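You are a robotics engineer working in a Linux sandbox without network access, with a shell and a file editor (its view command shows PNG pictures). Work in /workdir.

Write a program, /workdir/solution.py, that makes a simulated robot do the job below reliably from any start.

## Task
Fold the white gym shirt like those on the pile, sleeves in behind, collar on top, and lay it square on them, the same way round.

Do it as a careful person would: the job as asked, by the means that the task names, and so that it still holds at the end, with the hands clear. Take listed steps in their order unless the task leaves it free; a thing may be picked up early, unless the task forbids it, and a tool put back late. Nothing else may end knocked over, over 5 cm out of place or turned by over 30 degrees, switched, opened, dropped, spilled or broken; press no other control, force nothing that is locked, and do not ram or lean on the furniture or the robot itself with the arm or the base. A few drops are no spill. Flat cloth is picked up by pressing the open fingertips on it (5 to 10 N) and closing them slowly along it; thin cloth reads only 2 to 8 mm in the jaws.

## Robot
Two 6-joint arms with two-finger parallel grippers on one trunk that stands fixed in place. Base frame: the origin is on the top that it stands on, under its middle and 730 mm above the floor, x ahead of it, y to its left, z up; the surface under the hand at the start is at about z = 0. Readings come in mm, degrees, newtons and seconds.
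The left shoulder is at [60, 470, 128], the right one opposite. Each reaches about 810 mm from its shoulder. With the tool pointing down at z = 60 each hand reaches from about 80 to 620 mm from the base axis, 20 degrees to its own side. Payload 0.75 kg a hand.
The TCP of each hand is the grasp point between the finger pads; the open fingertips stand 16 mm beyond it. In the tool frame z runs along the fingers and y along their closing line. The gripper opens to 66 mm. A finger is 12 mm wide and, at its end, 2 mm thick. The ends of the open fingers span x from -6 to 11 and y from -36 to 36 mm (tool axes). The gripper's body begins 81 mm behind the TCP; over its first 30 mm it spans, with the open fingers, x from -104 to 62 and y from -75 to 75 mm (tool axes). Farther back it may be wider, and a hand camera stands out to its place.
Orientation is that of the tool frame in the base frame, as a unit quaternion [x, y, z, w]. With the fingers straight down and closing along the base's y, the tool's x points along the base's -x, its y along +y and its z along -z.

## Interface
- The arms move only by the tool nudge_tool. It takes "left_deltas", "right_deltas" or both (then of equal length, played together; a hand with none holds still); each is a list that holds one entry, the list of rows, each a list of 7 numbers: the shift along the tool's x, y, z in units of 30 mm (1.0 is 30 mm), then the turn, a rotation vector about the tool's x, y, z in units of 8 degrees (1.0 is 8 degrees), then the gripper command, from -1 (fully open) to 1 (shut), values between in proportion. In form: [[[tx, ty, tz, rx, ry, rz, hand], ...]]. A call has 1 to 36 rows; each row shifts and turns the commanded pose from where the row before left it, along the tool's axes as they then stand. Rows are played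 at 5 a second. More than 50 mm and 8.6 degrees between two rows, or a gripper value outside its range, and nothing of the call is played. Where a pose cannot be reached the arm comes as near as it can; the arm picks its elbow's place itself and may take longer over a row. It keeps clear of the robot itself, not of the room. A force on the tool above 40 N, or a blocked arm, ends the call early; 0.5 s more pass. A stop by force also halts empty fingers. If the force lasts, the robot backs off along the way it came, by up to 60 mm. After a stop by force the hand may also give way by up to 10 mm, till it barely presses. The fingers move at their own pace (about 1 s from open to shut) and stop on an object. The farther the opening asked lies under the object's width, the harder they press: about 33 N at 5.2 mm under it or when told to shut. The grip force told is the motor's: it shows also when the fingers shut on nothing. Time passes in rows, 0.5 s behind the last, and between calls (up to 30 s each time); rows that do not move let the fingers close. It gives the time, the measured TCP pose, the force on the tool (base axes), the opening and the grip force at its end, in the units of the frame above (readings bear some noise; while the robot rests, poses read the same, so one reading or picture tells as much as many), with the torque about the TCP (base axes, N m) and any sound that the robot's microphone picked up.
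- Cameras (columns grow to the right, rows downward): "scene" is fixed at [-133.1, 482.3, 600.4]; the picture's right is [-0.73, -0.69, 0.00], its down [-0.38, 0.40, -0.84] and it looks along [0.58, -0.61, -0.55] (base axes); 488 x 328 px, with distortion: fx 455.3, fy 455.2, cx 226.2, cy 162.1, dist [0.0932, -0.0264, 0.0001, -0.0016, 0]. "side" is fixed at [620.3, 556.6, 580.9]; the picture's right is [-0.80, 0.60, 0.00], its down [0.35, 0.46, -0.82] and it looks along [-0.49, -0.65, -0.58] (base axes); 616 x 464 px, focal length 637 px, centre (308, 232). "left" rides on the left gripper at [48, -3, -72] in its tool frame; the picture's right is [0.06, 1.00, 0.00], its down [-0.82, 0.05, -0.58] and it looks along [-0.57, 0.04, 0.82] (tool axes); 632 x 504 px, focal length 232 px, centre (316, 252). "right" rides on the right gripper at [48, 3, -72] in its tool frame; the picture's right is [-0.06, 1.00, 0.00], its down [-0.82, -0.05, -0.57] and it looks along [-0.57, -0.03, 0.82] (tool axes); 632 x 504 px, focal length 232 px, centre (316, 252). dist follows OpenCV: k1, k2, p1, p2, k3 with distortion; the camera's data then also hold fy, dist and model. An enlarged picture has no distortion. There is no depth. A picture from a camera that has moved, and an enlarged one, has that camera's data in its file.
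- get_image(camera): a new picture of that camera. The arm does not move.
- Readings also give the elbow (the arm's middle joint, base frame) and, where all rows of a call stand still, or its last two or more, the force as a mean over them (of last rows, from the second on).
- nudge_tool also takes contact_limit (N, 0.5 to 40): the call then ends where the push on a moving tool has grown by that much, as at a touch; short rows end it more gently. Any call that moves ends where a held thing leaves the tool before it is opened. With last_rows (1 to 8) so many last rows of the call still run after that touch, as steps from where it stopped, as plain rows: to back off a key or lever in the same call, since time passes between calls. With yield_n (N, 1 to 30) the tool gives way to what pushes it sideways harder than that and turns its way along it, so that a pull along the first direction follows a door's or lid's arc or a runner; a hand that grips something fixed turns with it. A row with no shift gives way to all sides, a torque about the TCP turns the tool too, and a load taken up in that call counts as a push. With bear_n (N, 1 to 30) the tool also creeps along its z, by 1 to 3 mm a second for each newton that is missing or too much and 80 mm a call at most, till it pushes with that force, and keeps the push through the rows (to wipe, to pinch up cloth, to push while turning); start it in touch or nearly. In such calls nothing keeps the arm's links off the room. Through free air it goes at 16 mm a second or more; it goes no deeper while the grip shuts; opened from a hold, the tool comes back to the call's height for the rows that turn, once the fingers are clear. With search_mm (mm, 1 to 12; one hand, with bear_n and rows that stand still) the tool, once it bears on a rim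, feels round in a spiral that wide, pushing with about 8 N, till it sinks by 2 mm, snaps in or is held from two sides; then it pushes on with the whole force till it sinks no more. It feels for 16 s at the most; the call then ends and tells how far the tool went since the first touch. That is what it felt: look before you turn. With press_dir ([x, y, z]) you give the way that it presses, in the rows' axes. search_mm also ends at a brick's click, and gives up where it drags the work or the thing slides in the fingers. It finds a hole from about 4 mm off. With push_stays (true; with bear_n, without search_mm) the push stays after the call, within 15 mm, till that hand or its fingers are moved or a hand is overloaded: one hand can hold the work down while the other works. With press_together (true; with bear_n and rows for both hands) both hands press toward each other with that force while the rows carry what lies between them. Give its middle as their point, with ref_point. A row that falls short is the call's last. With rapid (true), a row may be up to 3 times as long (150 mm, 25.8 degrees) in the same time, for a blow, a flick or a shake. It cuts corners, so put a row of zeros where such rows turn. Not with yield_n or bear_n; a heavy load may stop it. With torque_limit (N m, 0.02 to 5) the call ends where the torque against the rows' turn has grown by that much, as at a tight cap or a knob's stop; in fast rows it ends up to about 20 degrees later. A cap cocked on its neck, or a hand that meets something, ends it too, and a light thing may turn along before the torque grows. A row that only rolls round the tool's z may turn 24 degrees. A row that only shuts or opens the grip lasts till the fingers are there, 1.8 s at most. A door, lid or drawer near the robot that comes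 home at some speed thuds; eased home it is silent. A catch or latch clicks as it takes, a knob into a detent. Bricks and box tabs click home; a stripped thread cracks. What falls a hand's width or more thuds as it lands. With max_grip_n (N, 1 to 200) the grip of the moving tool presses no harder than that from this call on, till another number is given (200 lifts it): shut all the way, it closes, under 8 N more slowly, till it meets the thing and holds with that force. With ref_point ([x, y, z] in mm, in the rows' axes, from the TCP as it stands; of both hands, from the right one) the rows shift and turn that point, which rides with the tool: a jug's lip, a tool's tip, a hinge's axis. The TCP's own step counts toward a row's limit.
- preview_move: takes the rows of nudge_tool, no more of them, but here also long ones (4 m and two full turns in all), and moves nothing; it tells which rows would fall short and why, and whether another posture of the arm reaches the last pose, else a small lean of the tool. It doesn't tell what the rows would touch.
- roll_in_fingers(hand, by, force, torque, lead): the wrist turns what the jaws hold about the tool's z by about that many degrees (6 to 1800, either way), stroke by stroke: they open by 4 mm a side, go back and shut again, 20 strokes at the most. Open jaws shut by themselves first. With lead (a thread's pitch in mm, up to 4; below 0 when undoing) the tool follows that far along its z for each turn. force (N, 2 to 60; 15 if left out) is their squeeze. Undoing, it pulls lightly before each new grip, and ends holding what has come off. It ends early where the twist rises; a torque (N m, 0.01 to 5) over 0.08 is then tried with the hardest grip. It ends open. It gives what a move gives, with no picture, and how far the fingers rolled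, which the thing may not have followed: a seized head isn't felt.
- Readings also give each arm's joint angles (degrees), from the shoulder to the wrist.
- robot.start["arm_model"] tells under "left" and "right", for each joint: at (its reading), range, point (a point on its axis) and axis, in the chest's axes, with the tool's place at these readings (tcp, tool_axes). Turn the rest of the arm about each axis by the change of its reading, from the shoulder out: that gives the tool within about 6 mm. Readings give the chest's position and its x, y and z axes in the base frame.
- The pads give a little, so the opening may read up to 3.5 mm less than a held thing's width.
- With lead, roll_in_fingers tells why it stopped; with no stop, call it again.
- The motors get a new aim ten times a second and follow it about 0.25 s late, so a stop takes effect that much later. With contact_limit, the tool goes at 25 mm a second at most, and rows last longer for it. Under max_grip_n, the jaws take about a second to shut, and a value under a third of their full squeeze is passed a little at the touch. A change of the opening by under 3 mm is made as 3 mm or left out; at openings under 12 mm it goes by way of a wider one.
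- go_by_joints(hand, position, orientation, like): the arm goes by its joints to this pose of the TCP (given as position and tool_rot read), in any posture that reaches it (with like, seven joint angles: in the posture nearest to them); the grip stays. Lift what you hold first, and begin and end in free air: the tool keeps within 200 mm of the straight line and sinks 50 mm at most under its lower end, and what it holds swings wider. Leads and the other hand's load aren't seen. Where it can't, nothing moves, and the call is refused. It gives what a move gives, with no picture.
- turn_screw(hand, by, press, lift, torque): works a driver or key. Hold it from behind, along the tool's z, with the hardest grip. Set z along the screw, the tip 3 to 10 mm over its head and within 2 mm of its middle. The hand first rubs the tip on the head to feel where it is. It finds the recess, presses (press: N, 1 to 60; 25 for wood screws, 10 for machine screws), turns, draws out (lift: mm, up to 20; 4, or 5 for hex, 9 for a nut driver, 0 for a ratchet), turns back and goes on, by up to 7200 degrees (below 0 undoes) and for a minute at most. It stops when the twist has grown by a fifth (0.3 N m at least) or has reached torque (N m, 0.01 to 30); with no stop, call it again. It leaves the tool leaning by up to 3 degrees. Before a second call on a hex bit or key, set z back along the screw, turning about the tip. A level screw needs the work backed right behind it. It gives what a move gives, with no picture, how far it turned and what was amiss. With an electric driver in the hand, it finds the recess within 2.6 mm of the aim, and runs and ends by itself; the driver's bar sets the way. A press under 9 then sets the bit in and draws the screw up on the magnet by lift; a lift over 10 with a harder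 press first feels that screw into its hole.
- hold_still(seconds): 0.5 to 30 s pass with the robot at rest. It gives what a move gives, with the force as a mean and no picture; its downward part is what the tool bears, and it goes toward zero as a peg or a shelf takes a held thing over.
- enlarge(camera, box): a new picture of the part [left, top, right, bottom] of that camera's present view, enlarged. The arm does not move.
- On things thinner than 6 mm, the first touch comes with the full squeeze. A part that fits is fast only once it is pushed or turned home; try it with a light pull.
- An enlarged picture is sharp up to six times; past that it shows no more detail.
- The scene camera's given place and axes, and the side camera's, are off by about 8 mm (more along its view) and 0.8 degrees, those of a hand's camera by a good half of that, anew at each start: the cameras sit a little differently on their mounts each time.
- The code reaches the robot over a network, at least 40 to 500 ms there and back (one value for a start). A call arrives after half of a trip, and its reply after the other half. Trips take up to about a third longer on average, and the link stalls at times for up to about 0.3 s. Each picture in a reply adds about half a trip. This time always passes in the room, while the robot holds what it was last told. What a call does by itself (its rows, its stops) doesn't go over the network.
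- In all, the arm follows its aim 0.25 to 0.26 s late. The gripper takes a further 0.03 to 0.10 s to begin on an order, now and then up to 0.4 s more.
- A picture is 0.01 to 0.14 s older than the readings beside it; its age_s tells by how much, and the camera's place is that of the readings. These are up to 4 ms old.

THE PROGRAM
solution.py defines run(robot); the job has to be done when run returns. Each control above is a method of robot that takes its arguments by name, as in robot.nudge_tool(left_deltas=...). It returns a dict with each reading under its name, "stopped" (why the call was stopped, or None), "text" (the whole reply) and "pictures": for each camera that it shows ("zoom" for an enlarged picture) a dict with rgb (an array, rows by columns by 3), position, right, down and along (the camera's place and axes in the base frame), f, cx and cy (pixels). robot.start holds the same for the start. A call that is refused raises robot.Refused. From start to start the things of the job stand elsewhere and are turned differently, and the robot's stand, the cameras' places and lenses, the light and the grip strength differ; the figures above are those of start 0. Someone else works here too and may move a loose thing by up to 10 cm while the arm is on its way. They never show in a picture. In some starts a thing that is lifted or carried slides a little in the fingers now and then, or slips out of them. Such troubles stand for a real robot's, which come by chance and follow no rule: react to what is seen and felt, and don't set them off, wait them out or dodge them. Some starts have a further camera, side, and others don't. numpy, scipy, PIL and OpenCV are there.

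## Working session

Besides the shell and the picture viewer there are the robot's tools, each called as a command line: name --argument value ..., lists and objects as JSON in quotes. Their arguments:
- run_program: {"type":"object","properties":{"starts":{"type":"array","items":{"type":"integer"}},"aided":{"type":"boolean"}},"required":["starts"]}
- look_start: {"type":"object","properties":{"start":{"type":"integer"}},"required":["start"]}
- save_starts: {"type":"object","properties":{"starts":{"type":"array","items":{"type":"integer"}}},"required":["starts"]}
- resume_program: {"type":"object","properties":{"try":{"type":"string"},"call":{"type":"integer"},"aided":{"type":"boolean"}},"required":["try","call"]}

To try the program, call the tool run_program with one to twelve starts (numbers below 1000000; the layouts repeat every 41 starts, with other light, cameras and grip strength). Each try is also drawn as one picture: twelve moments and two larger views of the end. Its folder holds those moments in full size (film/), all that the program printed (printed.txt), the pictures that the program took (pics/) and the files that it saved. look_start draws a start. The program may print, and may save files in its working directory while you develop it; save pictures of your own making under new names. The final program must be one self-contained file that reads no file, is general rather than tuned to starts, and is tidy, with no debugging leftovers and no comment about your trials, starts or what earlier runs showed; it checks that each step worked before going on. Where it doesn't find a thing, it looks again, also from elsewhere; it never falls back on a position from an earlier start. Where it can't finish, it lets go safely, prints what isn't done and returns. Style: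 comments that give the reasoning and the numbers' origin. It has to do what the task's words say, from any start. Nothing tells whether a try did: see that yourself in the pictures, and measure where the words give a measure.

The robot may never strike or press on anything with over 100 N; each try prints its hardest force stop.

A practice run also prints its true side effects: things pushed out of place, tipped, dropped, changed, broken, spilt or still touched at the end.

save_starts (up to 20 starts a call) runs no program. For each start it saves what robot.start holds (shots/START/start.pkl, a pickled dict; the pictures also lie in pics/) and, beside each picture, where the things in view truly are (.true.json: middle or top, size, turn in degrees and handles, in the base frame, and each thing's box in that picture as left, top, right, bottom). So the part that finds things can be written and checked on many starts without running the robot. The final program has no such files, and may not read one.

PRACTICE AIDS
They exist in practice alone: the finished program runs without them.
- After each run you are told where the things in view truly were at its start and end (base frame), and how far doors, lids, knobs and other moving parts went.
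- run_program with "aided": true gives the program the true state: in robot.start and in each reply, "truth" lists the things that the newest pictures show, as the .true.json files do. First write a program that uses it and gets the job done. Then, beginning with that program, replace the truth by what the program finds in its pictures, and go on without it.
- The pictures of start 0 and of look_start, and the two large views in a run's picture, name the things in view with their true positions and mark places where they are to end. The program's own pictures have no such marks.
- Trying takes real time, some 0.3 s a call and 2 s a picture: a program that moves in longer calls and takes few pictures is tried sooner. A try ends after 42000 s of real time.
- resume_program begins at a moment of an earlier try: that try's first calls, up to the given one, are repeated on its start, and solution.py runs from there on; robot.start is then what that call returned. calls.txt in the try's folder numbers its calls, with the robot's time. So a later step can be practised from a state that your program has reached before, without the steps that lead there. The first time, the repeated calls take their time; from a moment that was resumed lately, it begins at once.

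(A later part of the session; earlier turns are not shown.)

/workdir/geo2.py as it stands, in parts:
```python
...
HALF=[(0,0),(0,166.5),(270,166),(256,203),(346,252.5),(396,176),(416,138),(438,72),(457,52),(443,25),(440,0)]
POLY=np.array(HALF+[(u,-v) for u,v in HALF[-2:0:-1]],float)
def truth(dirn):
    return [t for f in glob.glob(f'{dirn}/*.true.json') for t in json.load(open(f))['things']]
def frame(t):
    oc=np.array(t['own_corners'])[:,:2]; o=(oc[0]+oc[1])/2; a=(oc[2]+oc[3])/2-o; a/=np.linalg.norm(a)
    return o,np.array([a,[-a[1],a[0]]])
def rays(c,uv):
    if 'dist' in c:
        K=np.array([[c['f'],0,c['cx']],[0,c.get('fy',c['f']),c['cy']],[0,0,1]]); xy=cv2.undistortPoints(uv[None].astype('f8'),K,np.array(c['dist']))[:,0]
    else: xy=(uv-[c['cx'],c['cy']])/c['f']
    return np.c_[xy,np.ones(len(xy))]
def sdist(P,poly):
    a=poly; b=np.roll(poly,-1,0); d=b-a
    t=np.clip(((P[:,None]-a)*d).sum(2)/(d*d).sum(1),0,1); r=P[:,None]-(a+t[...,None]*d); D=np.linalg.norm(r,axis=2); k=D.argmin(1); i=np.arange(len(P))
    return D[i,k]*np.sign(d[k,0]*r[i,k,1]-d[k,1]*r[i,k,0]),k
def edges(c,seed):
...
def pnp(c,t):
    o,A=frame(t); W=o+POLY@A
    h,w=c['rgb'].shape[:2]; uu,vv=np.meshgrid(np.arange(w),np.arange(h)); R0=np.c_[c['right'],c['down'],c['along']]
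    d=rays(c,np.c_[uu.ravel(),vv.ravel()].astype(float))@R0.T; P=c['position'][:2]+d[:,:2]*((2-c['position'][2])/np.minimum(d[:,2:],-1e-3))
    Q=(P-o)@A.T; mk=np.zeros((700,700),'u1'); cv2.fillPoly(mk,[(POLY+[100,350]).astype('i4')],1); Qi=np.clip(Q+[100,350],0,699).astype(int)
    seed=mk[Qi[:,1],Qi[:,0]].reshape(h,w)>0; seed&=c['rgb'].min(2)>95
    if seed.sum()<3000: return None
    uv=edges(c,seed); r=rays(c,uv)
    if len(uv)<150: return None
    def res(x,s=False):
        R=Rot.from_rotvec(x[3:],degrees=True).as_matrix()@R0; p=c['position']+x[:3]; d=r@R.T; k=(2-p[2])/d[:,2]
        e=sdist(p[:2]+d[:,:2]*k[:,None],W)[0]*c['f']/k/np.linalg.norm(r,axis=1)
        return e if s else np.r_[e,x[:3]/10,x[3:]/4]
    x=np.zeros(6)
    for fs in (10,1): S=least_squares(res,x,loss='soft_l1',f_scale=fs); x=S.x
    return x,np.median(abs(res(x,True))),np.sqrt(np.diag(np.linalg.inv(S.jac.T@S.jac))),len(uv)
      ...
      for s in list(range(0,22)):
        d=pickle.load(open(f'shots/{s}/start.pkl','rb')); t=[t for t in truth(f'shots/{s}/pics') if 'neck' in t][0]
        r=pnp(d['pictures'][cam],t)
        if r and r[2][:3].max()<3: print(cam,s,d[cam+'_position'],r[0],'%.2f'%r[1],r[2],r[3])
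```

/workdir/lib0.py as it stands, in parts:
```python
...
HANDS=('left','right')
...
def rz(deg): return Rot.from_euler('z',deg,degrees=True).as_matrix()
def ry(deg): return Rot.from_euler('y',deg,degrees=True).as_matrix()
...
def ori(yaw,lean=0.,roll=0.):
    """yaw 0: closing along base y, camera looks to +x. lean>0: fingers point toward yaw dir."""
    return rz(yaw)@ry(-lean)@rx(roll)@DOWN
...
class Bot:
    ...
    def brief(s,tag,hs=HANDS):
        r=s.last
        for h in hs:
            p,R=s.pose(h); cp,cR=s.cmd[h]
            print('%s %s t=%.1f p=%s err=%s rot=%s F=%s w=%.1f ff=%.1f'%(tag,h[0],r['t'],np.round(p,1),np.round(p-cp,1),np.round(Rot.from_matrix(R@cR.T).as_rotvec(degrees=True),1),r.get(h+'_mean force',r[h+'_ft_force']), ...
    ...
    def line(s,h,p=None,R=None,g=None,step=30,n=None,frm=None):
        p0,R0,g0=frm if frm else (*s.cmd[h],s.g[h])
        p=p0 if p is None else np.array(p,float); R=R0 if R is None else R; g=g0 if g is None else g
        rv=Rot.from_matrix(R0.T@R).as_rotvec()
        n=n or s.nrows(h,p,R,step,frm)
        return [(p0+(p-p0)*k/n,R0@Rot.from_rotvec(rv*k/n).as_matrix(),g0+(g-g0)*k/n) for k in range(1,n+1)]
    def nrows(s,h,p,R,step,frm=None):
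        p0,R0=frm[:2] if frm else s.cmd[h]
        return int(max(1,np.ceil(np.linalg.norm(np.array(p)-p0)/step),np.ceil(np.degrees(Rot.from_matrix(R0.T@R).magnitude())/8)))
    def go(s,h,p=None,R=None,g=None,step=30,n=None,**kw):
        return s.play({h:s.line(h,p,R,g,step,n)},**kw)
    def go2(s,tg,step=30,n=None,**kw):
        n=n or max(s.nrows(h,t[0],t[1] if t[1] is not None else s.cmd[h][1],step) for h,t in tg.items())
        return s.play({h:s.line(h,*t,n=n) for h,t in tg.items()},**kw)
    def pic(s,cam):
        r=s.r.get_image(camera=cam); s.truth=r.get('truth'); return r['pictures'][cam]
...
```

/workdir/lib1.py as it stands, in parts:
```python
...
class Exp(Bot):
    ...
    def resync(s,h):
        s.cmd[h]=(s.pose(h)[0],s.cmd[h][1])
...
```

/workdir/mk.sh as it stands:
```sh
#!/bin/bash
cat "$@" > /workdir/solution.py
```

```bash
cd /workdir; cat > geo3.py <<'E'
from geo2 import *
np.set_printoptions(precision=1,suppress=True,linewidth=200)
obs=[]
for cam in ('scene','side','left','right'):
  for s in range(40):
    d=pickle.load(open(f'shots/{s}/start.pkl','rb')); t=[t for t in truth(f'shots/{s}/pics') if 'neck' in t][0]; c=d['pictures'][cam]
    o,A=frame(t)
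    h,w=c['rgb'].shape[:2]; uu,vv=np.meshgrid(np.arange(w),np.arange(h)); R0=np.c_[c['right'],c['down'],c['along']]
    dd=rays(c,np.c_[uu.ravel(),vv.ravel()].astype(float))@R0.T; P=c['position'][:2]+dd[:,:2]*((2-c['position'][2])/np.minimum(dd[:,2:],-1e-3))
    Q=(P-o)@A.T; mk=np.zeros((700,700),'u1'); cv2.fillPoly(mk,[(POLY+[100,350]).astype('i4')],1); Qi=np.clip(Q+[100,350],0,699).astype(int)
    seed=mk[Qi[:,1],Qi[:,0]].reshape(h,w)>0; seed&=c['rgb'].min(2)>95
    if seed.sum()<3000: continue
    uv=edges(c,seed)
    if len(uv)<300: continue
    obs.append((cam,s,c['position'],R0,c['f'],rays(c,uv)[::3],o,A))
pickle.dump(obs,open('v/obs.pkl','wb'))
def mk(hv):
    H=[(hv[0],0),(hv[0],hv[1])]+[tuple(p) for p in hv[2:-1].reshape(-1,2)]+[(hv[-1],0)]
    return np.array(H+[(u,-v) for u,v in H[-2:0:-1]],float)
hv=np.r_[0,166.5,np.array(HALF[2:-1],float).ravel(),440]
def back(ob,x):
    cam,s,p0,R0,f,r,o,A=ob
    R=Rot.from_rotvec(x[3:],degrees=True).as_matrix()@R0; p=p0+x[:3]; d=r@R.T; k=(2-p[2])/d[:,2]
    return (p[:2]+d[:,:2]*k[:,None]-o)@A.T, f/k/np.linalg.norm(r,axis=1)
X=[np.zeros(6) for _ in obs]
for it in range(4):
    poly=mk(hv); H=np.zeros((len(hv),)*2); g=np.zeros(len(hv)); med=[]
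    for i,ob in enumerate(obs):
        sg=np.array([8,8,8,.8,.8,.8]) if ob[0] in('scene','side') else np.array([15,15,15,3,3,3])
        def res(x,poly=poly):
            Q,w=back(ob,x); return sdist(Q,poly)[0]*w
        for fs in ((10,1) if it==0 else (1,)): X[i]=least_squares(lambda x:np.r_[res(x),x/sg],X[i],loss='soft_l1',f_scale=fs).x
        e=res(X[i]); med.append(np.median(abs(e)))
        if med[-1]>0.8: continue
        W=1/(1+(e/0.7)**2)*0.5
        Jx=np.stack([(res(X[i]+1e-2*np.eye(6)[k])-e)/1e-2 for k in range(6)],1); Jh=np.stack([(res(X[i],mk(hv+1e-2*np.eye(len(hv))[k]))-e)/1e-2 for k in range(len(hv))],1)
        Hx=Jx.T@(W[:,None]*Jx)+np.diag(1/sg**2); gx=Jx.T@(W*e)+X[i]/sg**2; B=Jh.T@(W[:,None]*Jx)
        H+=Jh.T@(W[:,None]*Jh)-B@np.linalg.solve(Hx,B.T); g+=Jh.T@(W*e)-B@np.linalg.solve(Hx,gx)
    hv=hv-np.linalg.solve(H+0.05*np.eye(len(hv)),g); print(hv,np.median(med))
    for cam in ('scene','side','left','right'):
        Y=np.array([x for x,ob,m in zip(X,obs,med) if ob[0]==cam and m<0.8]); print(cam,len(Y),Y.mean(0),Y.std(0))
E
time python3 geo3.py
```

```text
[ -0.6 166.5 263.4 166.8 248.1 204.3 341.6 260.8 391.8 179.1 409.  143.2 436.6  71.4 451.2  52.9 438.4  26.6 435.7] 0.4969174304132835
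scene 36 [ 6.1 -3.4  3.3  0.1  0.2 -0.1] [17.9 18.4 16.6  1.5  1.2  0.8]
side 27 [13.8 -9.   8.   0.7  0.9  0.3] [21.6 18.9 17.3  1.6  1.3  0.6]
left 40 [ 11.5   0.4 -12.7  -0.9  -0.3  -0.1] [11.1  7.2 12.3  2.3  2.7  2.1]
right 36 [10.6 -3.1 -9.2  0.6 -0.6 -0.2] [ 5.5  7.  11.1  1.5  2.3  2.2]
[ -0.7 166.5 262.3 166.8 246.8 204.3 340.7 262.7 390.3 180.7 405.4 149.5 437.1  69.7 450.3  53.1 437.6  27.5 434.9] 0.2718368897883198
scene 36 [ 0.6 -0.7  0.8  0.1 -0.1 -0.1] [7.2 6.7 8.1 0.6 0.5 0.5]
side 36 [ 1.5 -1.7  2.9  0.2  0.1  0.1] [6.7 7.3 7.6 0.6 0.5 0.4]
left 40 [ 3.6 -0.3 -2.4 -0.4  0.   0. ] [5.2 4.9 6.1 2.2 1.9 2.1]
right 36 [ 2.6  0.2 -2.  -0.1 -0.3 -0.6] [4.4 5.6 5.9 1.4 2.  2.1]
[ -0.7 166.5 262.2 166.7 246.6 204.2 340.7 263.3 389.2 182.6 403.4 154.2 437.9  68.3 450.4  53.3 437.8  28.2 434.9] 0.2545193325560686
scene 36 [-0.2 -0.2  0.4  0.1 -0.1 -0.1] [6.5 5.8 7.3 0.5 0.5 0.5]
side 36 [-0.2 -0.3  1.9  0.1  0.   0.1] [5.  5.9 6.5 0.5 0.4 0.3]
left 40 [ 2.2 -0.6 -0.5 -0.3  0.1  0.1] [5.1 5.  5.7 2.2 1.8 2.2]
right 36 [ 1.3  0.9 -0.6 -0.2 -0.2 -0.7] [4.6 5.5 5.4 1.5 2.  2.1]
[ -0.6 166.5 262.2 166.7 246.5 204.1 340.7 263.5 388.  184.8 402.8 155.7 438.4  67.3 450.7  53.4 438.   28.8 435. ] 0.25047476706732447
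scene 36 [-0.4 -0.2  0.2  0.1 -0.2 -0.1] [6.4 5.7 7.1 0.5 0.5 0.5]
side 36 [-0.6 -0.   1.7  0.  -0.   0.1] [4.7 5.6 6.4 0.5 0.4 0.3]
left 40 [ 1.9 -0.7  0.  -0.2  0.1  0.1] [5.2 5.  5.7 2.2 1.8 2.2]
right 36 [ 1.   1.2 -0.3 -0.3 -0.2 -0.7] [4.6 5.5 5.4 1.5 2.  2.1]
real	0m48.396s
user	1m3.604s
sys	0m1.575s
```

```bash
cd /workdir; cat > lib2.py <<'E'
SH={'left':np.array([60.,470,128]),'right':np.array([60.,-470,128])}
def joints(h,p,R):
    """q1,q2,q4,q5,q6,q7 and wrist distance"""
    sg=-1 if h=='left' else 1
    w=np.asarray(p,float)-199.7*R[:,2]-SH[h]; d=np.linalg.norm(w); az=np.degrees(np.arctan2(w[1],w[0]))
    a,b=305.9,300.; dd=min(d,a+b-1e-3)
    el=np.degrees(np.arctan2(np.hypot(w[0],w[1]),w[2]))
    up=el-np.degrees(np.arccos(np.clip((a*a+dd*dd-b*b)/(2*a*dd),-1,1))); fo=el+np.degrees(np.arccos(np.clip((b*b+dd*dd-a*a)/(2*b*dd),-1,1)))
    F=rz(az)@ry(fo); M=F.T@R
    q6=np.degrees(np.arccos(np.clip(M[2,2],-1,1))); q5=np.degrees(np.arctan2(M[1,2],M[0,2]))
    N=(rz(q5)@ry(q6)).T@M; q7=np.degrees(np.arctan2(N[1,0],N[0,0]))
    return np.array([sg*az,up-11.3,fo-up+11.3,sg*q5,q6,sg*q7]),d
def margin(h,p,R):
    q,d=joints(h,p,R)
    return min((596-d)/4,68-q[1],q[1]+60,150-q[2],122-q[4],q[4]-15,168-abs(q[5]),120-abs(q[3]))
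E
cat > e3.py <<'E'
def run(robot):
    t00=time.time()
    b=Bot(robot); t=[t for t in robot.start['truth'] if 'neck' in t][0]; c=np.array(t['centre'],float)
    rng=np.random.default_rng(int(abs(robot.start['left_position'][0])*10))
    log=[]
    def rec(h):
        p=b.pic(h); log.append((h,{k:v for k,v in b.last.items() if k not in('pictures','text','truth')},p,b.cmd[h]))
    park={'left':[200,400,260],'right':[200,-400,260]}
    b.go2({h:(park[h],ori(0)) for h in HANDS},step=45)
    for h in HANDS:
        n=0
        while n<9:
            p=np.array([rng.uniform(150,480),rng.uniform(-150,330),rng.uniform(150,380)])
            aim=c+[*rng.uniform(-80,80,2),0]-p; az=np.degrees(np.arctan2(aim[1],aim[0]))+rng.uniform(-30,30)
            lean=np.degrees(np.arctan2(np.hypot(*aim[:2]),-aim[2]))-rng.uniform(0,20)
            R=ori(az,lean,rng.uniform(-15,15))
            if abs(az)>100 or abs(lean)>45 or p[0]<220 and abs(p[1])<180: continue
            if min(margin(h,q,Q) for q,Q,g in b.line(h,p,R,n=10))<3: continue
            b.go(h,p,R,step=45); b.brief('v',[h]); n+=1
            if n%3==0:
                b.last=robot.hold_still(seconds=0.5); b.brief('   +.5',[h])
            rec(h)
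        b.go(h,park[h],ori(0),step=45)
    h='right'
    for p,n in (([400,-20,120],12),([400,-20,220],3),([400,-20,120],3)):
        b.go(h,p,ori(45),n=max(n,b.nrows(h,p,ori(45),45))); b.brief('lag',[h])
        for i in range(3): b.last=robot.hold_still(seconds=0.5); b.brief('   +.5',[h])
    pickle.dump((t,robot.start['arm_model'],log),open('views.pkl','wb')); print('wall',t00,time.time()-t00)
E
./mk.sh lib0.py lib2.py e3.py; python3 -c "
exec(open('solution.py').read())
d=pickle.load(open('shots/0/start.pkl','rb'))
for h in HANDS: print(joints(h,d[h+'_position'],Rot.from_quat(d[h+'_tool_rot']).as_matrix()),d[h+'_joint angles'])
print(margin('right',[400,-20,220],ori(45)),joints('right',[400,-20,220],ori(45)),joints('right',[400,-20,120],ori(45)))
print(joints('right',[300,-100,120],ori(45,10,20)))"
```

```text
(array([ 2.32689186e+01, -4.48046835e+00,  8.79813788e+01, -3.07174182e-02,
        9.70106455e+01,  2.30361227e+01]), np.float64(475.2432929627307)) [23.3, -4.4, 0.0, 87.9, -0.1, 97.1, 23.1]
(array([ 5.50913709e+01,  3.31945495e+01,  4.54291560e+01, -1.88234676e-02,
        1.02202406e+02,  5.49729334e+01]), np.float64(579.2276079745876)) [55.1, 33.4, 0.0, 45.1, 0.1, 102.4, 55.0]
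-9.742891573134699 (array([ 52.92692668,  51.24911781,  11.50820339,   0.        ,
       117.2426788 ,   7.92692668]), np.float64(634.9715662925388)) (array([52.92692668, 49.49853944, 32.36547076,  0.        , 98.1359898 ,
        7.92692668]), np.float64(595.6919421983145))
(array([48.39032195, 11.49192232, 99.03800112, 22.46322081, 60.26249773,
       -8.05050981]), np.float64(436.82830004096695))
```

```bash
cd /workdir; sed -i 's/\[400,-20,120\]/[340,-25,100]/g; s/\[400,-20,220\]/[340,-25,190]/' e3.py; sed -i "s/    pickle.dump((t/    print(b.last['right_joint angles'],joints(h,*b.pose(h)))\n    pickle.dump((t/" e3.py
cat >> e3.py <<'E'
_run=run
def run(robot):
    import io,contextlib
    f=open('log.txt','w')
    with contextlib.redirect_stdout(f): _run(robot)
    f.close()
E
./mk.sh lib0.py lib2.py e3.py
```

```text
(no output)
```

run_program --starts '[0,1,2,3,4,5,6,7,8,9,10,11]' --aided true

```text
start 0: the program ran to its end; ended at 61 s after 57 calls; force stops 0; side effects: none; picture: runs/008_start0/film.png
truly, at the start (base frame, mm): white gym shirt middle [366.0, 122.0, 2.0], its own corners (two of the hem, then the upper outer ends) [[137.0, -47.0, 2.0], [133.0, 286.0, 2.0], [478.0, 376.0, 3.0], [484.0, -129.0, 3.0]], the middle of its top edge [569.0, 125.0, 2.0], 100% lying open; peg basket middle [362.0, 520.0, 35.0], turned -90.0 degrees; folded gym shirt middle [324.0, -340.0, 31.0], turned -93.0 degrees; folded gym shirt middle [334.0, -351.0, 10.0], turned -95.0 degrees
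truly, at the end (base frame, mm): white gym shirt middle [366.0, 122.0, 2.0], its own corners (two of the hem, then the upper outer ends) [[137.0, -47.0, 2.0], [133.0, 286.0, 2.0], [478.0, 376.0, 3.0], [484.0, -129.0, 3.0]], the middle of its top edge [569.0, 125.0, 2.0], 100% lying open; peg basket middle [362.0, 520.0, 35.0], turned -90.0 degrees; folded gym shirt middle [324.0, -340.0, 31.0], turned -93.0 degrees; folded gym shirt middle [334.0, -351.0, 10.0], turned -95.0 degrees

start 1: the program ran to its end; ended at 76 s after 57 calls; force stops 0; side effects: none; picture: runs/008_start1/film.png
truly, at the start (base frame, mm): white gym shirt middle [416.0, 35.0, 2.0], its own corners (two of the hem, then the upper outer ends) [[214.0, -167.0, 2.0], [161.0, 162.0, 2.0], [488.0, 302.0, 3.0], [570.0, -195.0, 3.0]], the middle of its top edge [616.0, 68.0, 2.0], 100% lying open; peg basket middle [312.0, 470.0, 35.0], turned -90.0 degrees; folded gym shirt middle [399.0, -407.0, 31.0], turned -75.0 degrees; folded gym shirt middle [413.0, -406.0, 10.0], turned -78.0 degrees
truly, at the end (base frame, mm): white gym shirt middle [416.0, 35.0, 2.0], its own corners (two of the hem, then the upper outer ends) [[214.0, -167.0, 2.0], [161.0, 162.0, 2.0], [488.0, 302.0, 3.0], [570.0, -195.0, 3.0]], the middle of its top edge [616.0, 68.0, 2.0], 100% lying open; peg basket middle [312.0, 470.0, 35.0], turned -90.0 degrees; folded gym shirt middle [399.0, -407.0, 31.0], turned -75.0 degrees; folded gym shirt middle [413.0, -406.0, 10.0], turned -78.0 degrees

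start 2: the program ran to its end; ended at 84 s after 57 calls; force stops 0; side effects: none; picture: runs/008_start2/film.png
truly, at the start (base frame, mm): white gym shirt middle [376.0, 120.0, 2.0], its own corners (two of the hem, then the upper outer ends) [[152.0, -56.0, 2.0], [138.0, 277.0, 2.0], [480.0, 377.0, 3.0], [501.0, -127.0, 3.0]], the middle of its top edge [579.0, 129.0, 2.0], 100% lying open; folded gym shirt middle [218.0, -269.0, 31.0], turned -92.0 degrees; peg basket middle [312.0, 570.0, 35.0], turned -90.0 degrees; folded gym shirt middle [228.0, -280.0, 10.0], turned -95.0 degrees
truly, at the end (base frame, mm): white gym shirt middle [376.0, 120.0, 2.0], its own corners (two of the hem, then the upper outer ends) [[152.0, -56.0, 2.0], [138.0, 277.0, 2.0], [480.0, 377.0, 3.0], [501.0, -127.0, 3.0]], the middle of its top edge [579.0, 129.0, 2.0], 100% lying open; folded gym shirt middle [218.0, -269.0, 31.0], turned -92.0 degrees; folded gym shirt middle [228.0, -280.0, 10.0], turned -95.0 degrees; peg basket middle [312.0, 570.0, 35.0], turned -90.0 degrees

start 3: the program ran to its end; ended at 83 s after 57 calls; force stops 0; side effects: none; picture: runs/008_start3/film.png
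truly, at the start (base frame, mm): white gym shirt middle [386.0, 15.0, 2.0], its own corners (two of the hem, then the upper outer ends) [[177.0, -179.0, 2.0], [136.0, 151.0, 2.0], [469.0, 279.0, 3.0], [531.0, -221.0, 3.0]], the middle of its top edge [587.0, 40.0, 2.0], 100% lying open; peg basket middle [312.0, 470.0, 35.0], turned -90.0 degrees; folded gym shirt middle [328.0, -445.0, 31.0], turned -98.0 degrees; folded gym shirt middle [337.0, -460.0, 10.0], turned -100.0 degrees
truly, at the end (base frame, mm): white gym shirt middle [386.0, 15.0, 2.0], its own corners (two of the hem, then the upper outer ends) [[177.0, -179.0, 2.0], [136.0, 151.0, 2.0], [469.0, 279.0, 3.0], [531.0, -221.0, 3.0]], the middle of its top edge [587.0, 40.0, 2.0], 100% lying open; peg basket middle [312.0, 470.0, 35.0], turned -90.0 degrees; folded gym shirt middle [328.0, -445.0, 31.0], turned -98.0 degrees; folded gym shirt middle [337.0, -460.0, 10.0], turned -100.0 degrees

start 4: the program ran to its end; ended at 68 s after 57 calls; force stops 0; side effects: none; picture: runs/008_start4/film.png
truly, at the start (base frame, mm): white gym shirt middle [424.0, 106.0, 2.0], its own corners (two of the hem, then the upper outer ends) [[171.0, -25.0, 2.0], [219.0, 304.0, 2.0], [574.0, 339.0, 3.0], [501.0, -160.0, 3.0]], the middle of its top edge [625.0, 77.0, 2.0], 100% lying open; folded gym shirt middle [276.0, -285.0, 31.0], turned -98.0 degrees; peg basket middle [362.0, 520.0, 35.0], turned -90.0 degrees; folded gym shirt middle [284.0, -300.0, 10.0], turned -101.0 degrees
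truly, at the end (base frame, mm): white gym shirt middle [424.0, 106.0, 2.0], its own corners (two of the hem, then the upper outer ends) [[171.0, -25.0, 2.0], [219.0, 304.0, 2.0], [574.0, 339.0, 3.0], [501.0, -160.0, 3.0]], the middle of its top edge [625.0, 77.0, 2.0], 100% lying open; folded gym shirt middle [276.0, -285.0, 31.0], turned -98.0 degrees; folded gym shirt middle [284.0, -300.0, 10.0], turned -101.0 degrees; peg basket middle [362.0, 520.0, 35.0], turned -90.0 degrees

start 5: the program ran to its end; ended at 71 s after 57 calls; force stops 0; side effects: none; picture: runs/008_start5/film.png
truly, at the start (base frame, mm): white gym shirt middle [437.0, 92.0, 2.0], its own corners (two of the hem, then the upper outer ends) [[200.0, -67.0, 2.0], [212.0, 266.0, 2.0], [561.0, 340.0, 3.0], [543.0, -164.0, 3.0]], the middle of its top edge [640.0, 85.0, 2.0], 100% lying open; peg basket middle [362.0, 470.0, 35.0], turned -90.0 degrees; folded gym shirt middle [331.0, -371.0, 31.0], turned -96.0 degrees; folded gym shirt middle [340.0, -385.0, 10.0], turned -98.0 degrees
truly, at the end (base frame, mm): white gym shirt middle [437.0, 92.0, 2.0], its own corners (two of the hem, then the upper outer ends) [[200.0, -67.0, 2.0], [212.0, 266.0, 2.0], [561.0, 340.0, 3.0], [543.0, -164.0, 3.0]], the middle of its top edge [640.0, 85.0, 2.0], 100% lying open; peg basket middle [362.0, 470.0, 35.0], turned -90.0 degrees; folded gym shirt middle [331.0, -371.0, 31.0], turned -96.0 degrees; folded gym shirt middle [340.0, -385.0, 10.0], turned -98.0 degrees

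start 6: the program ran to its end; ended at 66 s after 57 calls; force stops 0; side effects: none; picture: runs/008_start6/film.png
truly, at the start (base frame, mm): white gym shirt middle [371.0, 56.0, 2.0], its own corners (two of the hem, then the upper outer ends) [[94.0, -13.0, 2.0], [217.0, 296.0, 2.0], [571.0, 248.0, 3.0], [384.0, -221.0, 3.0]], the middle of its top edge [559.0, -19.0, 2.0], 100% lying open; peg basket middle [312.0, 470.0, 35.0], turned -90.0 degrees; folded gym shirt middle [395.0, -409.0, 31.0], turned -76.0 degrees; folded gym shirt middle [408.0, -407.0, 10.0], turned -78.0 degrees
truly, at the end (base frame, mm): white gym shirt middle [371.0, 56.0, 2.0], its own corners (two of the hem, then the upper outer ends) [[94.0, -13.0, 2.0], [217.0, 296.0, 2.0], [571.0, 248.0, 3.0], [384.0, -221.0, 3.0]], the middle of its top edge [559.0, -19.0, 2.0], 100% lying open; peg basket middle [312.0, 470.0, 35.0], turned -90.0 degrees; folded gym shirt middle [395.0, -409.0, 31.0], turned -76.0 degrees; folded gym shirt middle [408.0, -407.0, 10.0], turned -78.0 degrees

start 7: the program ran to its end; ended at 66 s after 57 calls; force stops 0; side effects: none; picture: runs/008_start7/film.png
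truly, at the start (base frame, mm): white gym shirt middle [379.0, 98.0, 2.0], its own corners (two of the hem, then the upper outer ends) [[151.0, -72.0, 2.0], [145.0, 260.0, 2.0], [490.0, 352.0, 3.0], [498.0, -152.0, 3.0]], the middle of its top edge [582.0, 102.0, 2.0], 100% lying open; folded gym shirt middle [291.0, -322.0, 31.0], turned -115.0 degrees; peg basket middle [362.0, 520.0, 35.0], turned -90.0 degrees; folded gym shirt middle [295.0, -328.0, 10.0], turned -118.0 degrees
truly, at the end (base frame, mm): white gym shirt middle [379.0, 98.0, 2.0], its own corners (two of the hem, then the upper outer ends) [[151.0, -72.0, 2.0], [145.0, 260.0, 2.0], [490.0, 352.0, 3.0], [498.0, -152.0, 3.0]], the middle of its top edge [582.0, 102.0, 2.0], 100% lying open; peg basket middle [362.0, 520.0, 35.0], turned -90.0 degrees; folded gym shirt middle [291.0, -322.0, 31.0], turned -115.0 degrees; folded gym shirt middle [295.0, -328.0, 10.0], turned -118.0 degrees

start 8: the program ran to its end; ended at 66 s after 57 calls; force stops 0; side effects: none; picture: runs/008_start8/film.png
truly, at the start (base frame, mm): white gym shirt middle [376.0, 100.0, 2.0], its own corners (two of the hem, then the upper outer ends) [[171.0, -99.0, 2.0], [123.0, 231.0, 2.0], [453.0, 366.0, 3.0], [527.0, -133.0, 3.0]], the middle of its top edge [577.0, 130.0, 2.0], 100% lying open; folded gym shirt middle [275.0, -315.0, 31.0], turned -73.0 degrees; folded gym shirt middle [288.0, -315.0, 10.0], turned -76.0 degrees; peg basket middle [362.0, 520.0, 35.0], turned -90.0 degrees
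truly, at the end (base frame, mm): white gym shirt middle [376.0, 100.0, 2.0], its own corners (two of the hem, then the upper outer ends) [[171.0, -99.0, 2.0], [123.0, 231.0, 2.0], [453.0, 366.0, 3.0], [527.0, -133.0, 3.0]], the middle of its top edge [577.0, 130.0, 2.0], 100% lying open; folded gym shirt middle [275.0, -315.0, 31.0], turned -73.0 degrees; peg basket middle [362.0, 520.0, 35.0], turned -90.0 degrees; folded gym shirt middle [288.0, -315.0, 10.0], turned -76.0 degrees

start 9: the program ran to its end; ended at 72 s after 57 calls; force stops 0; side effects: none; picture: runs/008_start9/film.png
truly, at the start (base frame, mm): white gym shirt middle [399.0, 128.0, 2.0], its own corners (two of the hem, then the upper outer ends) [[141.0, 7.0, 2.0], [202.0, 334.0, 2.0], [558.0, 355.0, 3.0], [465.0, -141.0, 3.0]], the middle of its top edge [598.0, 91.0, 2.0], 100% lying open; peg basket middle [312.0, 570.0, 35.0], turned -90.0 degrees; folded gym shirt middle [370.0, -293.0, 31.0], turned -96.0 degrees; folded gym shirt middle [379.0, -307.0, 10.0], turned -99.0 degrees
truly, at the end (base frame, mm): white gym shirt middle [399.0, 128.0, 2.0], its own corners (two of the hem, then the upper outer ends) [[141.0, 7.0, 2.0], [202.0, 334.0, 2.0], [558.0, 355.0, 3.0], [465.0, -141.0, 3.0]], the middle of its top edge [598.0, 91.0, 2.0], 100% lying open; folded gym shirt middle [370.0, -293.0, 31.0], turned -96.0 degrees; folded gym shirt middle [379.0, -307.0, 10.0], turned -99.0 degrees

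start 10: the program ran to its end; ended at 67 s after 57 calls; force stops 0; side effects: none; picture: runs/008_start10/film.png
truly, at the start (base frame, mm): white gym shirt middle [414.0, 177.0, 2.0], its own corners (two of the hem, then the upper outer ends) [[208.0, -20.0, 2.0], [162.0, 309.0, 2.0], [493.0, 443.0, 3.0], [563.0, -57.0, 3.0]], the middle of its top edge [615.0, 205.0, 2.0], 100% lying open; folded gym shirt middle [238.0, -241.0, 31.0], turned -109.0 degrees; peg basket middle [362.0, 570.0, 35.0], turned -90.0 degrees; folded gym shirt middle [244.0, -250.0, 10.0], turned -112.0 degrees
truly, at the end (base frame, mm): white gym shirt middle [414.0, 177.0, 2.0], its own corners (two of the hem, then the upper outer ends) [[208.0, -20.0, 2.0], [162.0, 309.0, 2.0], [493.0, 443.0, 3.0], [563.0, -57.0, 3.0]], the middle of its top edge [615.0, 205.0, 2.0], 100% lying open; folded gym shirt middle [238.0, -241.0, 31.0], turned -109.0 degrees; folded gym shirt middle [244.0, -250.0, 10.0], turned -112.0 degrees; peg basket middle [362.0, 570.0, 35.0], turned -90.0 degrees

start 11: the program ran to its end; ended at 68 s after 57 calls; force stops 0; side effects: none; picture: runs/008_start11/film.png
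truly, at the start (base frame, mm): white gym shirt middle [416.0, 111.0, 2.0], its own corners (two of the hem, then the upper outer ends) [[136.0, 55.0, 2.0], [273.0, 359.0, 2.0], [624.0, 294.0, 3.0], [416.0, -166.0, 3.0]], the middle of its top edge [600.0, 28.0, 2.0], 100% lying open; folded gym shirt middle [178.0, -245.0, 31.0], turned -94.0 degrees; folded gym shirt middle [188.0, -257.0, 10.0], turned -97.0 degrees; peg basket middle [362.0, 520.0, 35.0], turned -90.0 degrees
truly, at the end (base frame, mm): white gym shirt middle [416.0, 111.0, 2.0], its own corners (two of the hem, then the upper outer ends) [[136.0, 55.0, 2.0], [273.0, 359.0, 2.0], [624.0, 294.0, 3.0], [416.0, -166.0, 3.0]], the middle of its top edge [600.0, 28.0, 2.0], 100% lying open; folded gym shirt middle [178.0, -245.0, 31.0], turned -94.0 degrees; folded gym shirt middle [188.0, -257.0, 10.0], turned -97.0 degrees; peg basket middle [362.0, 520.0, 35.0], turned -90.0 degrees
```

```bash
cd /workdir; d=$(ls -d runs/* | tail -1); ls $d; cat $d/log.txt | cut -c1-150; tail -qn1 runs/*/log.txt
```

```text
calls.txt
film
film.png
log.txt
pics
printed.txt
solution.py
views.pkl
v l t=4.9 p=[257.8 115.6 279.9] err=[-2.2  5.8 -0.9] rot=[ 0.8 -0.   0.6] F=[-0.8, 4.6, -3.6] w=66.0 ff=0.0 
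v l t=6.6 p=[174.4 233.8 238.2] err=[ 0.6 -5.9 -0. ] rot=[ 0.4 -0.3  0.1] F=[0.5, -4.7, 1.4] w=66.0 ff=0.1 
v l t=9.0 p=[462.9 298.  231.8] err=[-1.5  2.3  1.5] rot=[ 0.1 -0.4  0.4] F=[-4.3, 0.8, -3.4] w=66.0 ff=0.0 
   +.5 l t=10.2 p=[464.9 298.1 231.9] err=[0.5 2.4 1.6] rot=[-0.  -0.4  0.3] F=[-5.54, 1.08, -3.28] w=66.0 ff=0.1 
v l t=12.3 p=[287.7 132.2 326.9] err=[-0.6  2.4 -0.9] rot=[ 0.2 -0.5 -0.2] F=[-2.3, 5.0, -4.8] w=66.0 ff=0.0 
v l t=14.1 p=[380.3 257.7 313.2] err=[ 3.5 -3.1 -3.4] rot=[0.6 0.1 0.2] F=[3.7, -2.8, 2.3] w=66.0 ff=0.1 
v l t=17.1 p=[153.2 306.9 295.8] err=[-1.4  0.4  2.2] rot=[-0.8 -0.5 -0.4] F=[0.5, -1.2, 2.2] w=66.0 ff=0.0 
   +.5 l t=18.3 p=[152.8 307.4 295.3] err=[-1.8  0.9  1.7] rot=[-0.3 -0.6 -0.3] F=[1.33, 0.0, 1.43] w=66.0 ff=0.0 
v l t=22.0 p=[393.6 300.4 286.2] err=[-1.3  0.6  2.5] rot=[ 0.1 -0.3  0.2] F=[-4.7, 0.4, -4.1] w=66.0 ff=0.1 
v l t=23.7 p=[354.7 259.  293.9] err=[ 4.6 -0.5 -7.9] rot=[ 0.6  1.1 -0.1] F=[1.5, 0.5, -3.2] w=66.0 ff=0.0 
v l t=25.7 p=[150.5 199.4 364.5] err=[-0.6  1.9 -2.7] rot=[ 0.2 -0.5 -0.3] F=[-0.5, 3.5, -5.0] w=66.0 ff=0.1 
   +.5 l t=26.8 p=[148.5 199.  365.7] err=[-2.6  1.5 -1.5] rot=[ 0.3 -0.9 -0.3] F=[1.01, 3.3, -4.61] w=66.0 ff=0.1 
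v r t=31.5 p=[241.5 -84.7 193.7] err=[ 1.5 -7.   1.4] rot=[ 0.3 -0.  -0.6] F=[-1.5, -5.2, -1.0] w=66.0 ff=0.0 
v r t=33.2 p=[372.3  24.  174.8] err=[-3.1 -3.2  6.6] rot=[ 0.3 -0.5 -0.3] F=[-5.6, -7.4, -3.5] w=66.0 ff=0.0 
v r t=35.4 p=[246.5 -74.4 371.2] err=[ 0.2  0.3 -7.2] rot=[-0.9  0.1 -0.1] F=[-0.3, -1.3, -3.3] w=66.0 ff=0.1 
   +.5 r t=36.6 p=[246.1 -75.2 372. ] err=[-0.2 -0.5 -6.4] rot=[-1.   0.2 -0.1] F=[0.1, -0.43, -3.84] w=66.0 ff=0.0 
v r t=38.5 p=[265.  -49.1 264.6] err=[-2.1 -4.  10.9] rot=[ 1.2 -0.2  0.2] F=[0.5, 1.2, 2.3] w=66.0 ff=0.2 
v r t=40.7 p=[323.  -84.  224.1] err=[-1.   0.9 -4. ] rot=[-0.9  0.2 -0.1] F=[3.3, 4.8, 1.1] w=66.0 ff=0.0 
v r t=42.2 p=[ 253.2 -133.6  173.3] err=[2.3 0.2 0.8] rot=[ 0.1  0.4 -0.2] F=[3.3, 4.0, 0.6] w=66.0 ff=0.1 
   +.5 r t=43.4 p=[ 252.3 -134.3  173. ] err=[ 1.4 -0.5  0.5] rot=[-0.1  0.2 -0.1] F=[3.49, 4.46, 0.7] w=66.0 ff=0.1 
v r t=45.8 p=[344.4 -97.1 307.2] err=[-3.1 -4.5  4.7] rot=[ 0.5 -0.2 -0.4] F=[-5.2, -3.2, -4.3] w=66.0 ff=0.1 
v r t=49.1 p=[316.6  65.9 209.4] err=[ 0.1 -3.6  6. ] rot=[ 0.4 -0.2  0.2] F=[-1.8, -11.1, -3.6] w=66.0 ff=0.1 
v r t=51.4 p=[323.8 -98.3 223.1] err=[-1.4  2.1 -5.5] rot=[-0.7  0.   0. ] F=[3.1, 4.8, 1.8] w=66.0 ff=0.1 
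   +.5 r t=52.5 p=[323.4 -99.1 222.3] err=[-1.8  1.3 -6.3] rot=[-0.6  0.2  0.1] F=[2.93, 5.81, 1.73] w=66.0 ff=0.0 
lag r t=58.5 p=[339.7 -30.5 106.4] err=[-0.3 -5.5  6.4] rot=[ 0.4 -0.1 -0.3] F=[-4.4, -8.0, -1.4] w=66.0 ff=0.1 
   +.5 r t=59.7 p=[340.7 -28.8 106.5] err=[ 0.7 -3.8  6.5] rot=[ 0.4 -0.2 -0.3] F=[-4.45, -7.14, -1.41] w=66.0 ff=0.2 
   +.5 r t=60.9 p=[340.7 -28.7 106.5] err=[ 0.7 -3.7  6.5] rot=[ 0.4 -0.2 -0.3] F=[-2.58, -4.68, -0.21] w=66.0 ff=0.1 
   +.5 r t=62.0 p=[340.7 -28.5 106.5] err=[ 0.7 -3.5  6.5] rot=[ 0.4 -0.2 -0.3] F=[-2.57, -4.27, -0.21] w=66.0 ff=0.1 
lag r t=63.3 p=[339.8 -26.6 194.4] err=[-0.2 -1.6  4.4] rot=[ 0.4 -0.2 -0.1] F=[-5.9, -10.2, -4.1] w=66.0 ff=0.1 
   +.5 r t=64.5 p=[339.7 -26.6 195.2] err=[-0.3 -1.6  5.2] rot=[ 0.4 -0.2 -0.1] F=[-6.13, -9.98, -4.69] w=66.0 ff=0.0 
   +.5 r t=65.7 p=[339.7 -26.5 195.3] err=[-0.3 -1.5  5.3] rot=[ 0.6 -0.2  0. ] F=[-5.4, -8.93, -4.28] w=66.0 ff=0.0 
   +.5 r t=66.9 p=[339.7 -26.4 195.4] err=[-0.3 -1.4  5.4] rot=[ 0.6 -0.2  0. ] F=[-4.86, -8.19, -3.27] w=66.0 ff=0.0 
lag r t=68.2 p=[340.1 -25.3  96.9] err=[ 0.1 -0.3 -3.1] rot=[-0.5  0.4  0. ] F=[4.5, 7.1, 0.4] w=66.0 ff=0.1 
   +.5 r t=69.3 p=[340.2 -25.1  96.6] err=[ 0.2 -0.1 -3.4] rot=[-0.5  0.3  0. ] F=[3.84, 5.64, 1.32] w=66.0 ff=0.1 
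   +.5 r t=70.5 p=[340.1 -25.1  96.5] err=[ 0.1 -0.1 -3.5] rot=[-0.5  0.3  0. ] F=[3.49, 5.38, 0.97] w=66.0 ff=0.0 
   +.5 r t=71.7 p=[340.1 -25.2  96.4] err=[ 0.1 -0.2 -3.6] rot=[-0.5  0.3  0. ] F=[3.4, 4.71, 0.69] w=66.0 ff=0.0 
[57.8, 37.4, 0.0, 59.1, 0.1, 84.1, 12.8] (array([ 5.78064990e+01,  3.73347257e+01,  5.91854980e+01, -1.58544036e-02,
        8.40523793e+01,  1.27799953e+01]), np.float64(553.7683418183851))
wall 1798462306.7984314 257.9557092189789
wall 1798462309.6608925 210.9439821243286
wall 1798462283.7785354 267.21472549438477
wall 1798462310.0919132 231.51163339614868
wall 1798462282.1667018 244.9884648323059
wall 1798462284.5955284 306.22954988479614
wall 1798462312.063819 275.9470739364624
wall 1798462281.205982 250.6725833415985
wall 1798462284.5616205 255.9249837398529
wall 1798462308.631731 221.3851661682129
wall 1798462284.329814 244.41622972488403
wall 1798462308.9064665 229.73319506645203
wall 1798462306.7984314 257.9557092189789
```

```bash
cd /workdir
sed -i 's/^HALF=.*/HALF=[(-0.6,0),(-0.6,166.5),(262.2,166.7),(246.5,204.1),(340.7,263.5),(388,184.8),(402.8,155.7),(438.4,67.3),(450.7,53.4),(438,28.8),(435,0)]/' geo2.py
cat > geo4.py <<'E'
from geo2 import *
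np.set_printoptions(precision=1,suppress=True,linewidth=200)
out={}
for s in range(12):
    t,am,log=pickle.load(open(f'runs/008_start{s}/views.pkl','rb')); out[s]=[]
    for h,rd,c,cmd in log:
        r=pnp(c,t)
        if r and r[2][:3].max()<2 and r[1]<0.5:
            out[s].append((h,rd,{k:v for k,v in c.items() if k!='rgb'},r[0],r[2],am))
            if s in(0,1): print(s,h,np.array(rd[h+'_joint angles'])[[0,1,3,4,5,6]],r[0],'%.2f'%r[1])
pickle.dump(out,open('v/pn.pkl','wb')); print([len(v) for v in out.values()])
E
python3 geo4.py
cat > geo5.py <<'E'
import pickle,numpy as np
from scipy.spatial.transform import Rotation as Rot
np.set_printoptions(precision=2,suppress=True,linewidth=200)
out=pickle.load(open('v/pn.pkl','rb'))
def axes(am,q):
    R=np.eye(3); t=np.zeros(3); A=[];P=[]
    for i in (0,1,3,4,5,6):
        a=np.array(am['axis'][i]); a/=np.linalg.norm(a); p=np.array(am['point'][i])+[0,0,128]
        A.append(R@a); P.append(R@p+t); Q=Rot.from_rotvec(a*(q[i]-am['at'][i]),degrees=True).as_matrix()
        t=t+R@(p-Q@p); R=R@Q
    return np.array(A),np.array(P)
def design(o,kind):
    h,rd,c,x,sd,am=o; q=rd[h+'_joint angles']; A,P=axes(am[h],q); Rt=Rot.from_quat(rd[h+'_tool_rot']).as_matrix(); k=np.pi/180
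    J=np.vstack([k*np.cross(A,c['position']-P).T,A.T])
    cols=[];pri=[]
    if 'j' in kind: cols+=list(J.T); pri+=[1,1,1,2,2,2]
    if 'm' in kind:
        for a in Rt.T: cols+=[np.r_[a,0,0,0]]; pri+=[4]
        for a in Rt.T: cols+=[np.r_[0,0,0,a]]; pri+=[.5 if 'j' in kind else 3]
    if 'b' in kind:
        for a in np.eye(3): cols+=[np.r_[a,0,0,0],np.r_[k*np.cross(a,c['position']-P[1]),a]]; pri+=[4,.5]
    tcp=np.array(rd[h+'_position']); ms=[(P[1]+P[2])/2,(P[2]+P[4])/2,P[4]+0.4*(tcp-P[4])+Rt[:,0]*-10]; W=[8,6,8]
    tau=[sum(w*np.cross(m-P[i],[0,0,-1e-3])@A[i] for m,w in list(zip(ms,W))[f:]) for i,f in enumerate([0,0,1,2,2,2])]
    if 'g' in kind:
        for i in (1,2,3,4): cols+=[J[:,i]*tau[i]]; pri+=[.3 if i<3 else 3]
    if 's' in kind:
        for i in (1,2,3,4): cols+=[J[:,i]*np.tanh(tau[i]/.05)]; pri+=[1]
    if 'e' in kind:
        for i,qq in enumerate(np.radians(np.array(q)[[0,1,3,4,5,6]])): cols+=[J[:,i]*np.sin(qq),J[:,i]*np.cos(qq)]; pri+=[1,1]
    return np.array(cols).T,np.array(pri,float)
sg=np.array([2,2,2,.3,.3,.3])
for kind in ['','m','j','jm','jmb','jmg','jms','jme','jmgsbe']:
    E=[];X=[]
    for s,os_ in out.items():
        for h in('left','right'):
            O=[o for o in os_ if o[0]==h]
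            if len(O)<5: continue
            for i in range(len(O)):
                if not kind: E.append(O[i][3]); continue
                D=np.vstack([design(o,kind)[0]/sg[:,None] for o in O[:i]+O[i+1:]]); y=np.concatenate([o[3]/sg for o in O[:i]+O[i+1:]]); Di,pri=design(O[i],kind)
                x=np.linalg.solve(D.T@D+np.diag(1/pri**2),D.T@y); E.append(O[i][3]-Di@x)
            if kind: X.append(x)
    E=np.array(E); print(kind,len(E),np.sqrt((E**2).mean(0)))
    if kind in('jm','jmg','jms'): print('   mean',np.mean(X,0),'\n   sd',np.std(X,0))
E
python3 geo5.py
```

```text
0 left [  7.4  -7.9 109.4  34.5  78.4 -81.4] [  5.5 -12.2   1.3  -2.1   2.    2.9] 0.30
0 left [  9.7 -14.8 112.4  31.9  86.1 -78.1] [  4.6 -11.2  -0.2  -2.    1.9   2.7] 0.23
0 left [ 30.1  -5.9 106.5  19.5  68.7 -68.2] [  5.8 -11.4  -1.7  -1.8   2.5   2.8] 0.24
0 left [ 35.9  16.2  70.8   3.9  97.  -58.2] [ 2.2 -4.4 -6.9 -1.7  1.5  2.9] 0.29
0 left [ 25.3 -12.9 111.3  18.6  61.7 -23.6] [10.8 -6.5  0.5 -1.7  2.   2.9] 0.27
0 left [ 77.2  19.2  61.8 -26.4 104.3 100.1] [14.6 14.3  1.2 -0.3  1.4  3. ] 0.23
0 left [ 31.3  -0.2  99.1  12.4  78.5 -20.6] [ 9.1 -6.1 -3.1 -1.   1.5  3.3] 0.28
0 left [ 18.6 -37.4 115.4  24.5  73.4 -42.5] [  5.7 -11.1   2.4  -2.1   1.9   2.2] 0.24
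0 left [ 57.9 -12.6  78.8  -4.8  95.3  -4.8] [ 9.1 -4.1 -2.2 -1.2  1.9  2.3] 0.21
0 right [ 65.3  14.4  86.4 -12.2  52.2  23.7] [-3.1  3.5  0.3  1.6  1.  -2.6] 0.29
0 right [ 36.2  -5.2  85.6  33.6  71.4 -59.4] [-2.4  4.1 -1.4  1.1  1.5 -2.6] 0.24
0 right [ 65.9   9.7  53.3 -12.8  91.    7.6] [-1.8  5.3 -0.5  1.6  0.7 -2. ] 0.21
0 right [61.5 11.3 69.8  5.3 71.6 12.2] [-2.5  4.7  0.8  1.2  0.9 -2.6] 0.22
0 right [ 75.2  33.2  53.  -13.7  64.8  34.1] [ 1.6  3.5  0.7  1.6  1.5 -2.1] 0.28
0 right [ 72.  -10.7  99.  -15.2  59.4  23.1] [-3.9  4.7 -0.5  1.7  1.2 -2.2] 0.23
0 right [ 26.7  33.5  45.3  44.   92.6 -66.2] [-2.4  3.8 -0.4  0.3  1.4 -2.8] 0.28
0 right [ 49.7 -11.6 107.4  23.8  47.5 -44.3] [-1.8  3.4 -0.7  1.3  1.6 -2.7] 0.23
0 right [ 75.    6.2  79.2 -15.1  67.   14. ] [-2.6  4.1 -1.2  1.7  1.2 -2.2] 0.22
1 left [52.4 11.3 61.3  5.5 93.2  6.3] [-3.4 -6.8 -2.4  1.9 -2.6 -0.5] 0.20
1 left [ 73.7 -15.4  87.2 -30.3 101.2  51.6] [-1.2 -9.1 -2.6  1.9 -2.5 -0.8] 0.23
1 left [ 15.3  -7.6  84.7  23.3 106.1 -69.9] [-2.7 -2.2 -2.5  1.8 -1.5 -0.3] 0.24
1 left [ 46.8 -35.8 110.7  10.8  77.8  -0.5] [-1.4 -5.3 -2.8  2.1 -2.5 -0.4] 0.24
1 left [ 72.1   4.7  87.6 -13.9  61.8  30.8] [-4.8 -5.8 -4.1  1.6 -3.2 -1.3] 0.27
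1 left [ 56.2   9.8  84.2 -11.1  66.6  -9.4] [-1.9 -6.  -1.2  2.1 -2.5 -1.4] 0.25
1 left [ 58.6  10.1  48.3  -8.4 105.6  59.3] [-1.1 -9.7 -2.4  2.  -2.1 -0.3] 0.23
1 left [ 89.1 -29.1 122.4 -42.6  77.1  66.5] [-2.8 -7.8 -2.1  1.5 -2.9 -1.4] 0.23
1 left [ 33.  -18.   95.8  19.1  81.7 -29. ] [-2.3 -3.5 -2.3  2.1 -2.1 -0.4] 0.22
1 right [ 83.   14.9  66.3 -32.5  90.7  87.1] [-12.3  -0.1   0.7   0.9  -0.5   1.7] 0.22
1 right [ 77.9  -1.4  87.8 -26.3  76.2  51.4] [-9.  -1.8  1.3  1.2 -0.6  1.6] 0.22
1 right [ 58.3   9.5  92.3  -0.9  46.6 -21.9] [-1.7  0.3  4.2  1.1 -1.1  0.6] 0.26
1 right [ 80.9   1.   81.9 -29.2  77.7  66. ] [-10.2  -1.3   1.1   1.   -0.6   1.7] 0.23
1 right [ 48.5  16.5  80.4  17.3  70.6 -31.6] [ 0.6  0.5  1.6  1.3 -1.2 -0.2] 0.26
1 right [ 78.2   8.6  78.3 -27.3  87.2  56.2] [-9.3 -0.6  1.7  1.1 -0.3  1.6] 0.17
1 right [ 64.4  11.   57.1  -2.1 100.9  42.6] [-6.7 -0.6  1.7  1.5 -0.9  0.9] 0.20
1 right [ 82.4  25.6  55.6 -30.8  89.9  84.5] [-12.2  -0.8   0.1   1.   -0.5   1.7] 0.22
1 right [ 67.4  -2.9 101.2 -13.1  46.9  22.6] [-6.7 -1.4  2.4  1.2 -1.   0.9] 0.24
[18, 18, 18, 16, 18, 18, 17, 17, 16, 18, 17, 16]
 207 [5.39 6.21 4.3  1.9  2.18 2.18]
m 207 [2.82 2.56 1.75 1.43 1.36 0.85]
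j 207 [3.58 4.14 2.05 0.41 0.31 0.33]
jm 207 [1.57 1.64 1.34 0.2  0.19 0.18]
   mean [ 0.21  0.09  0.01 -0.38 -0.2   0.64 -0.96 -0.9   0.8   0.01  0.13  0.02] 
   sd [0.89 0.42 0.47 2.2  1.32 1.76 4.05 3.48 4.77 0.39 0.31 0.13]
jmb 207 [1.41 1.55 1.01 0.17 0.16 0.17]
jmg 207 [1.56 1.67 1.34 0.21 0.18 0.18]
   mean [ 0.21  0.15  0.02 -0.38 -0.21  0.64 -1.09 -0.89  0.84  0.02  0.07  0.02 -0.01 -0.01  0.18  0.28] 
   sd [0.89 0.55 0.3  2.2  1.33 1.76 3.79 3.42 4.79 0.4  0.28 0.13 0.03 0.06 0.58 0.44]
jms 207 [1.55 1.66 1.35 0.21 0.19 0.18]
   mean [ 0.2   0.05  0.   -0.38 -0.21  0.63 -1.05 -0.89  0.82  0.01  0.08  0.02  0.05  0.    0.03  0.06] 
   sd [0.9  0.22 0.25 2.2  1.22 1.76 3.92 3.44 4.81 0.38 0.28 0.13 0.22 0.25 0.1  0.21]
jme 207 [1.55 1.66 1.26 0.21 0.2  0.19]
jmgsbe 207 [1.4  1.58 1.02 0.19 0.19 0.18]
```

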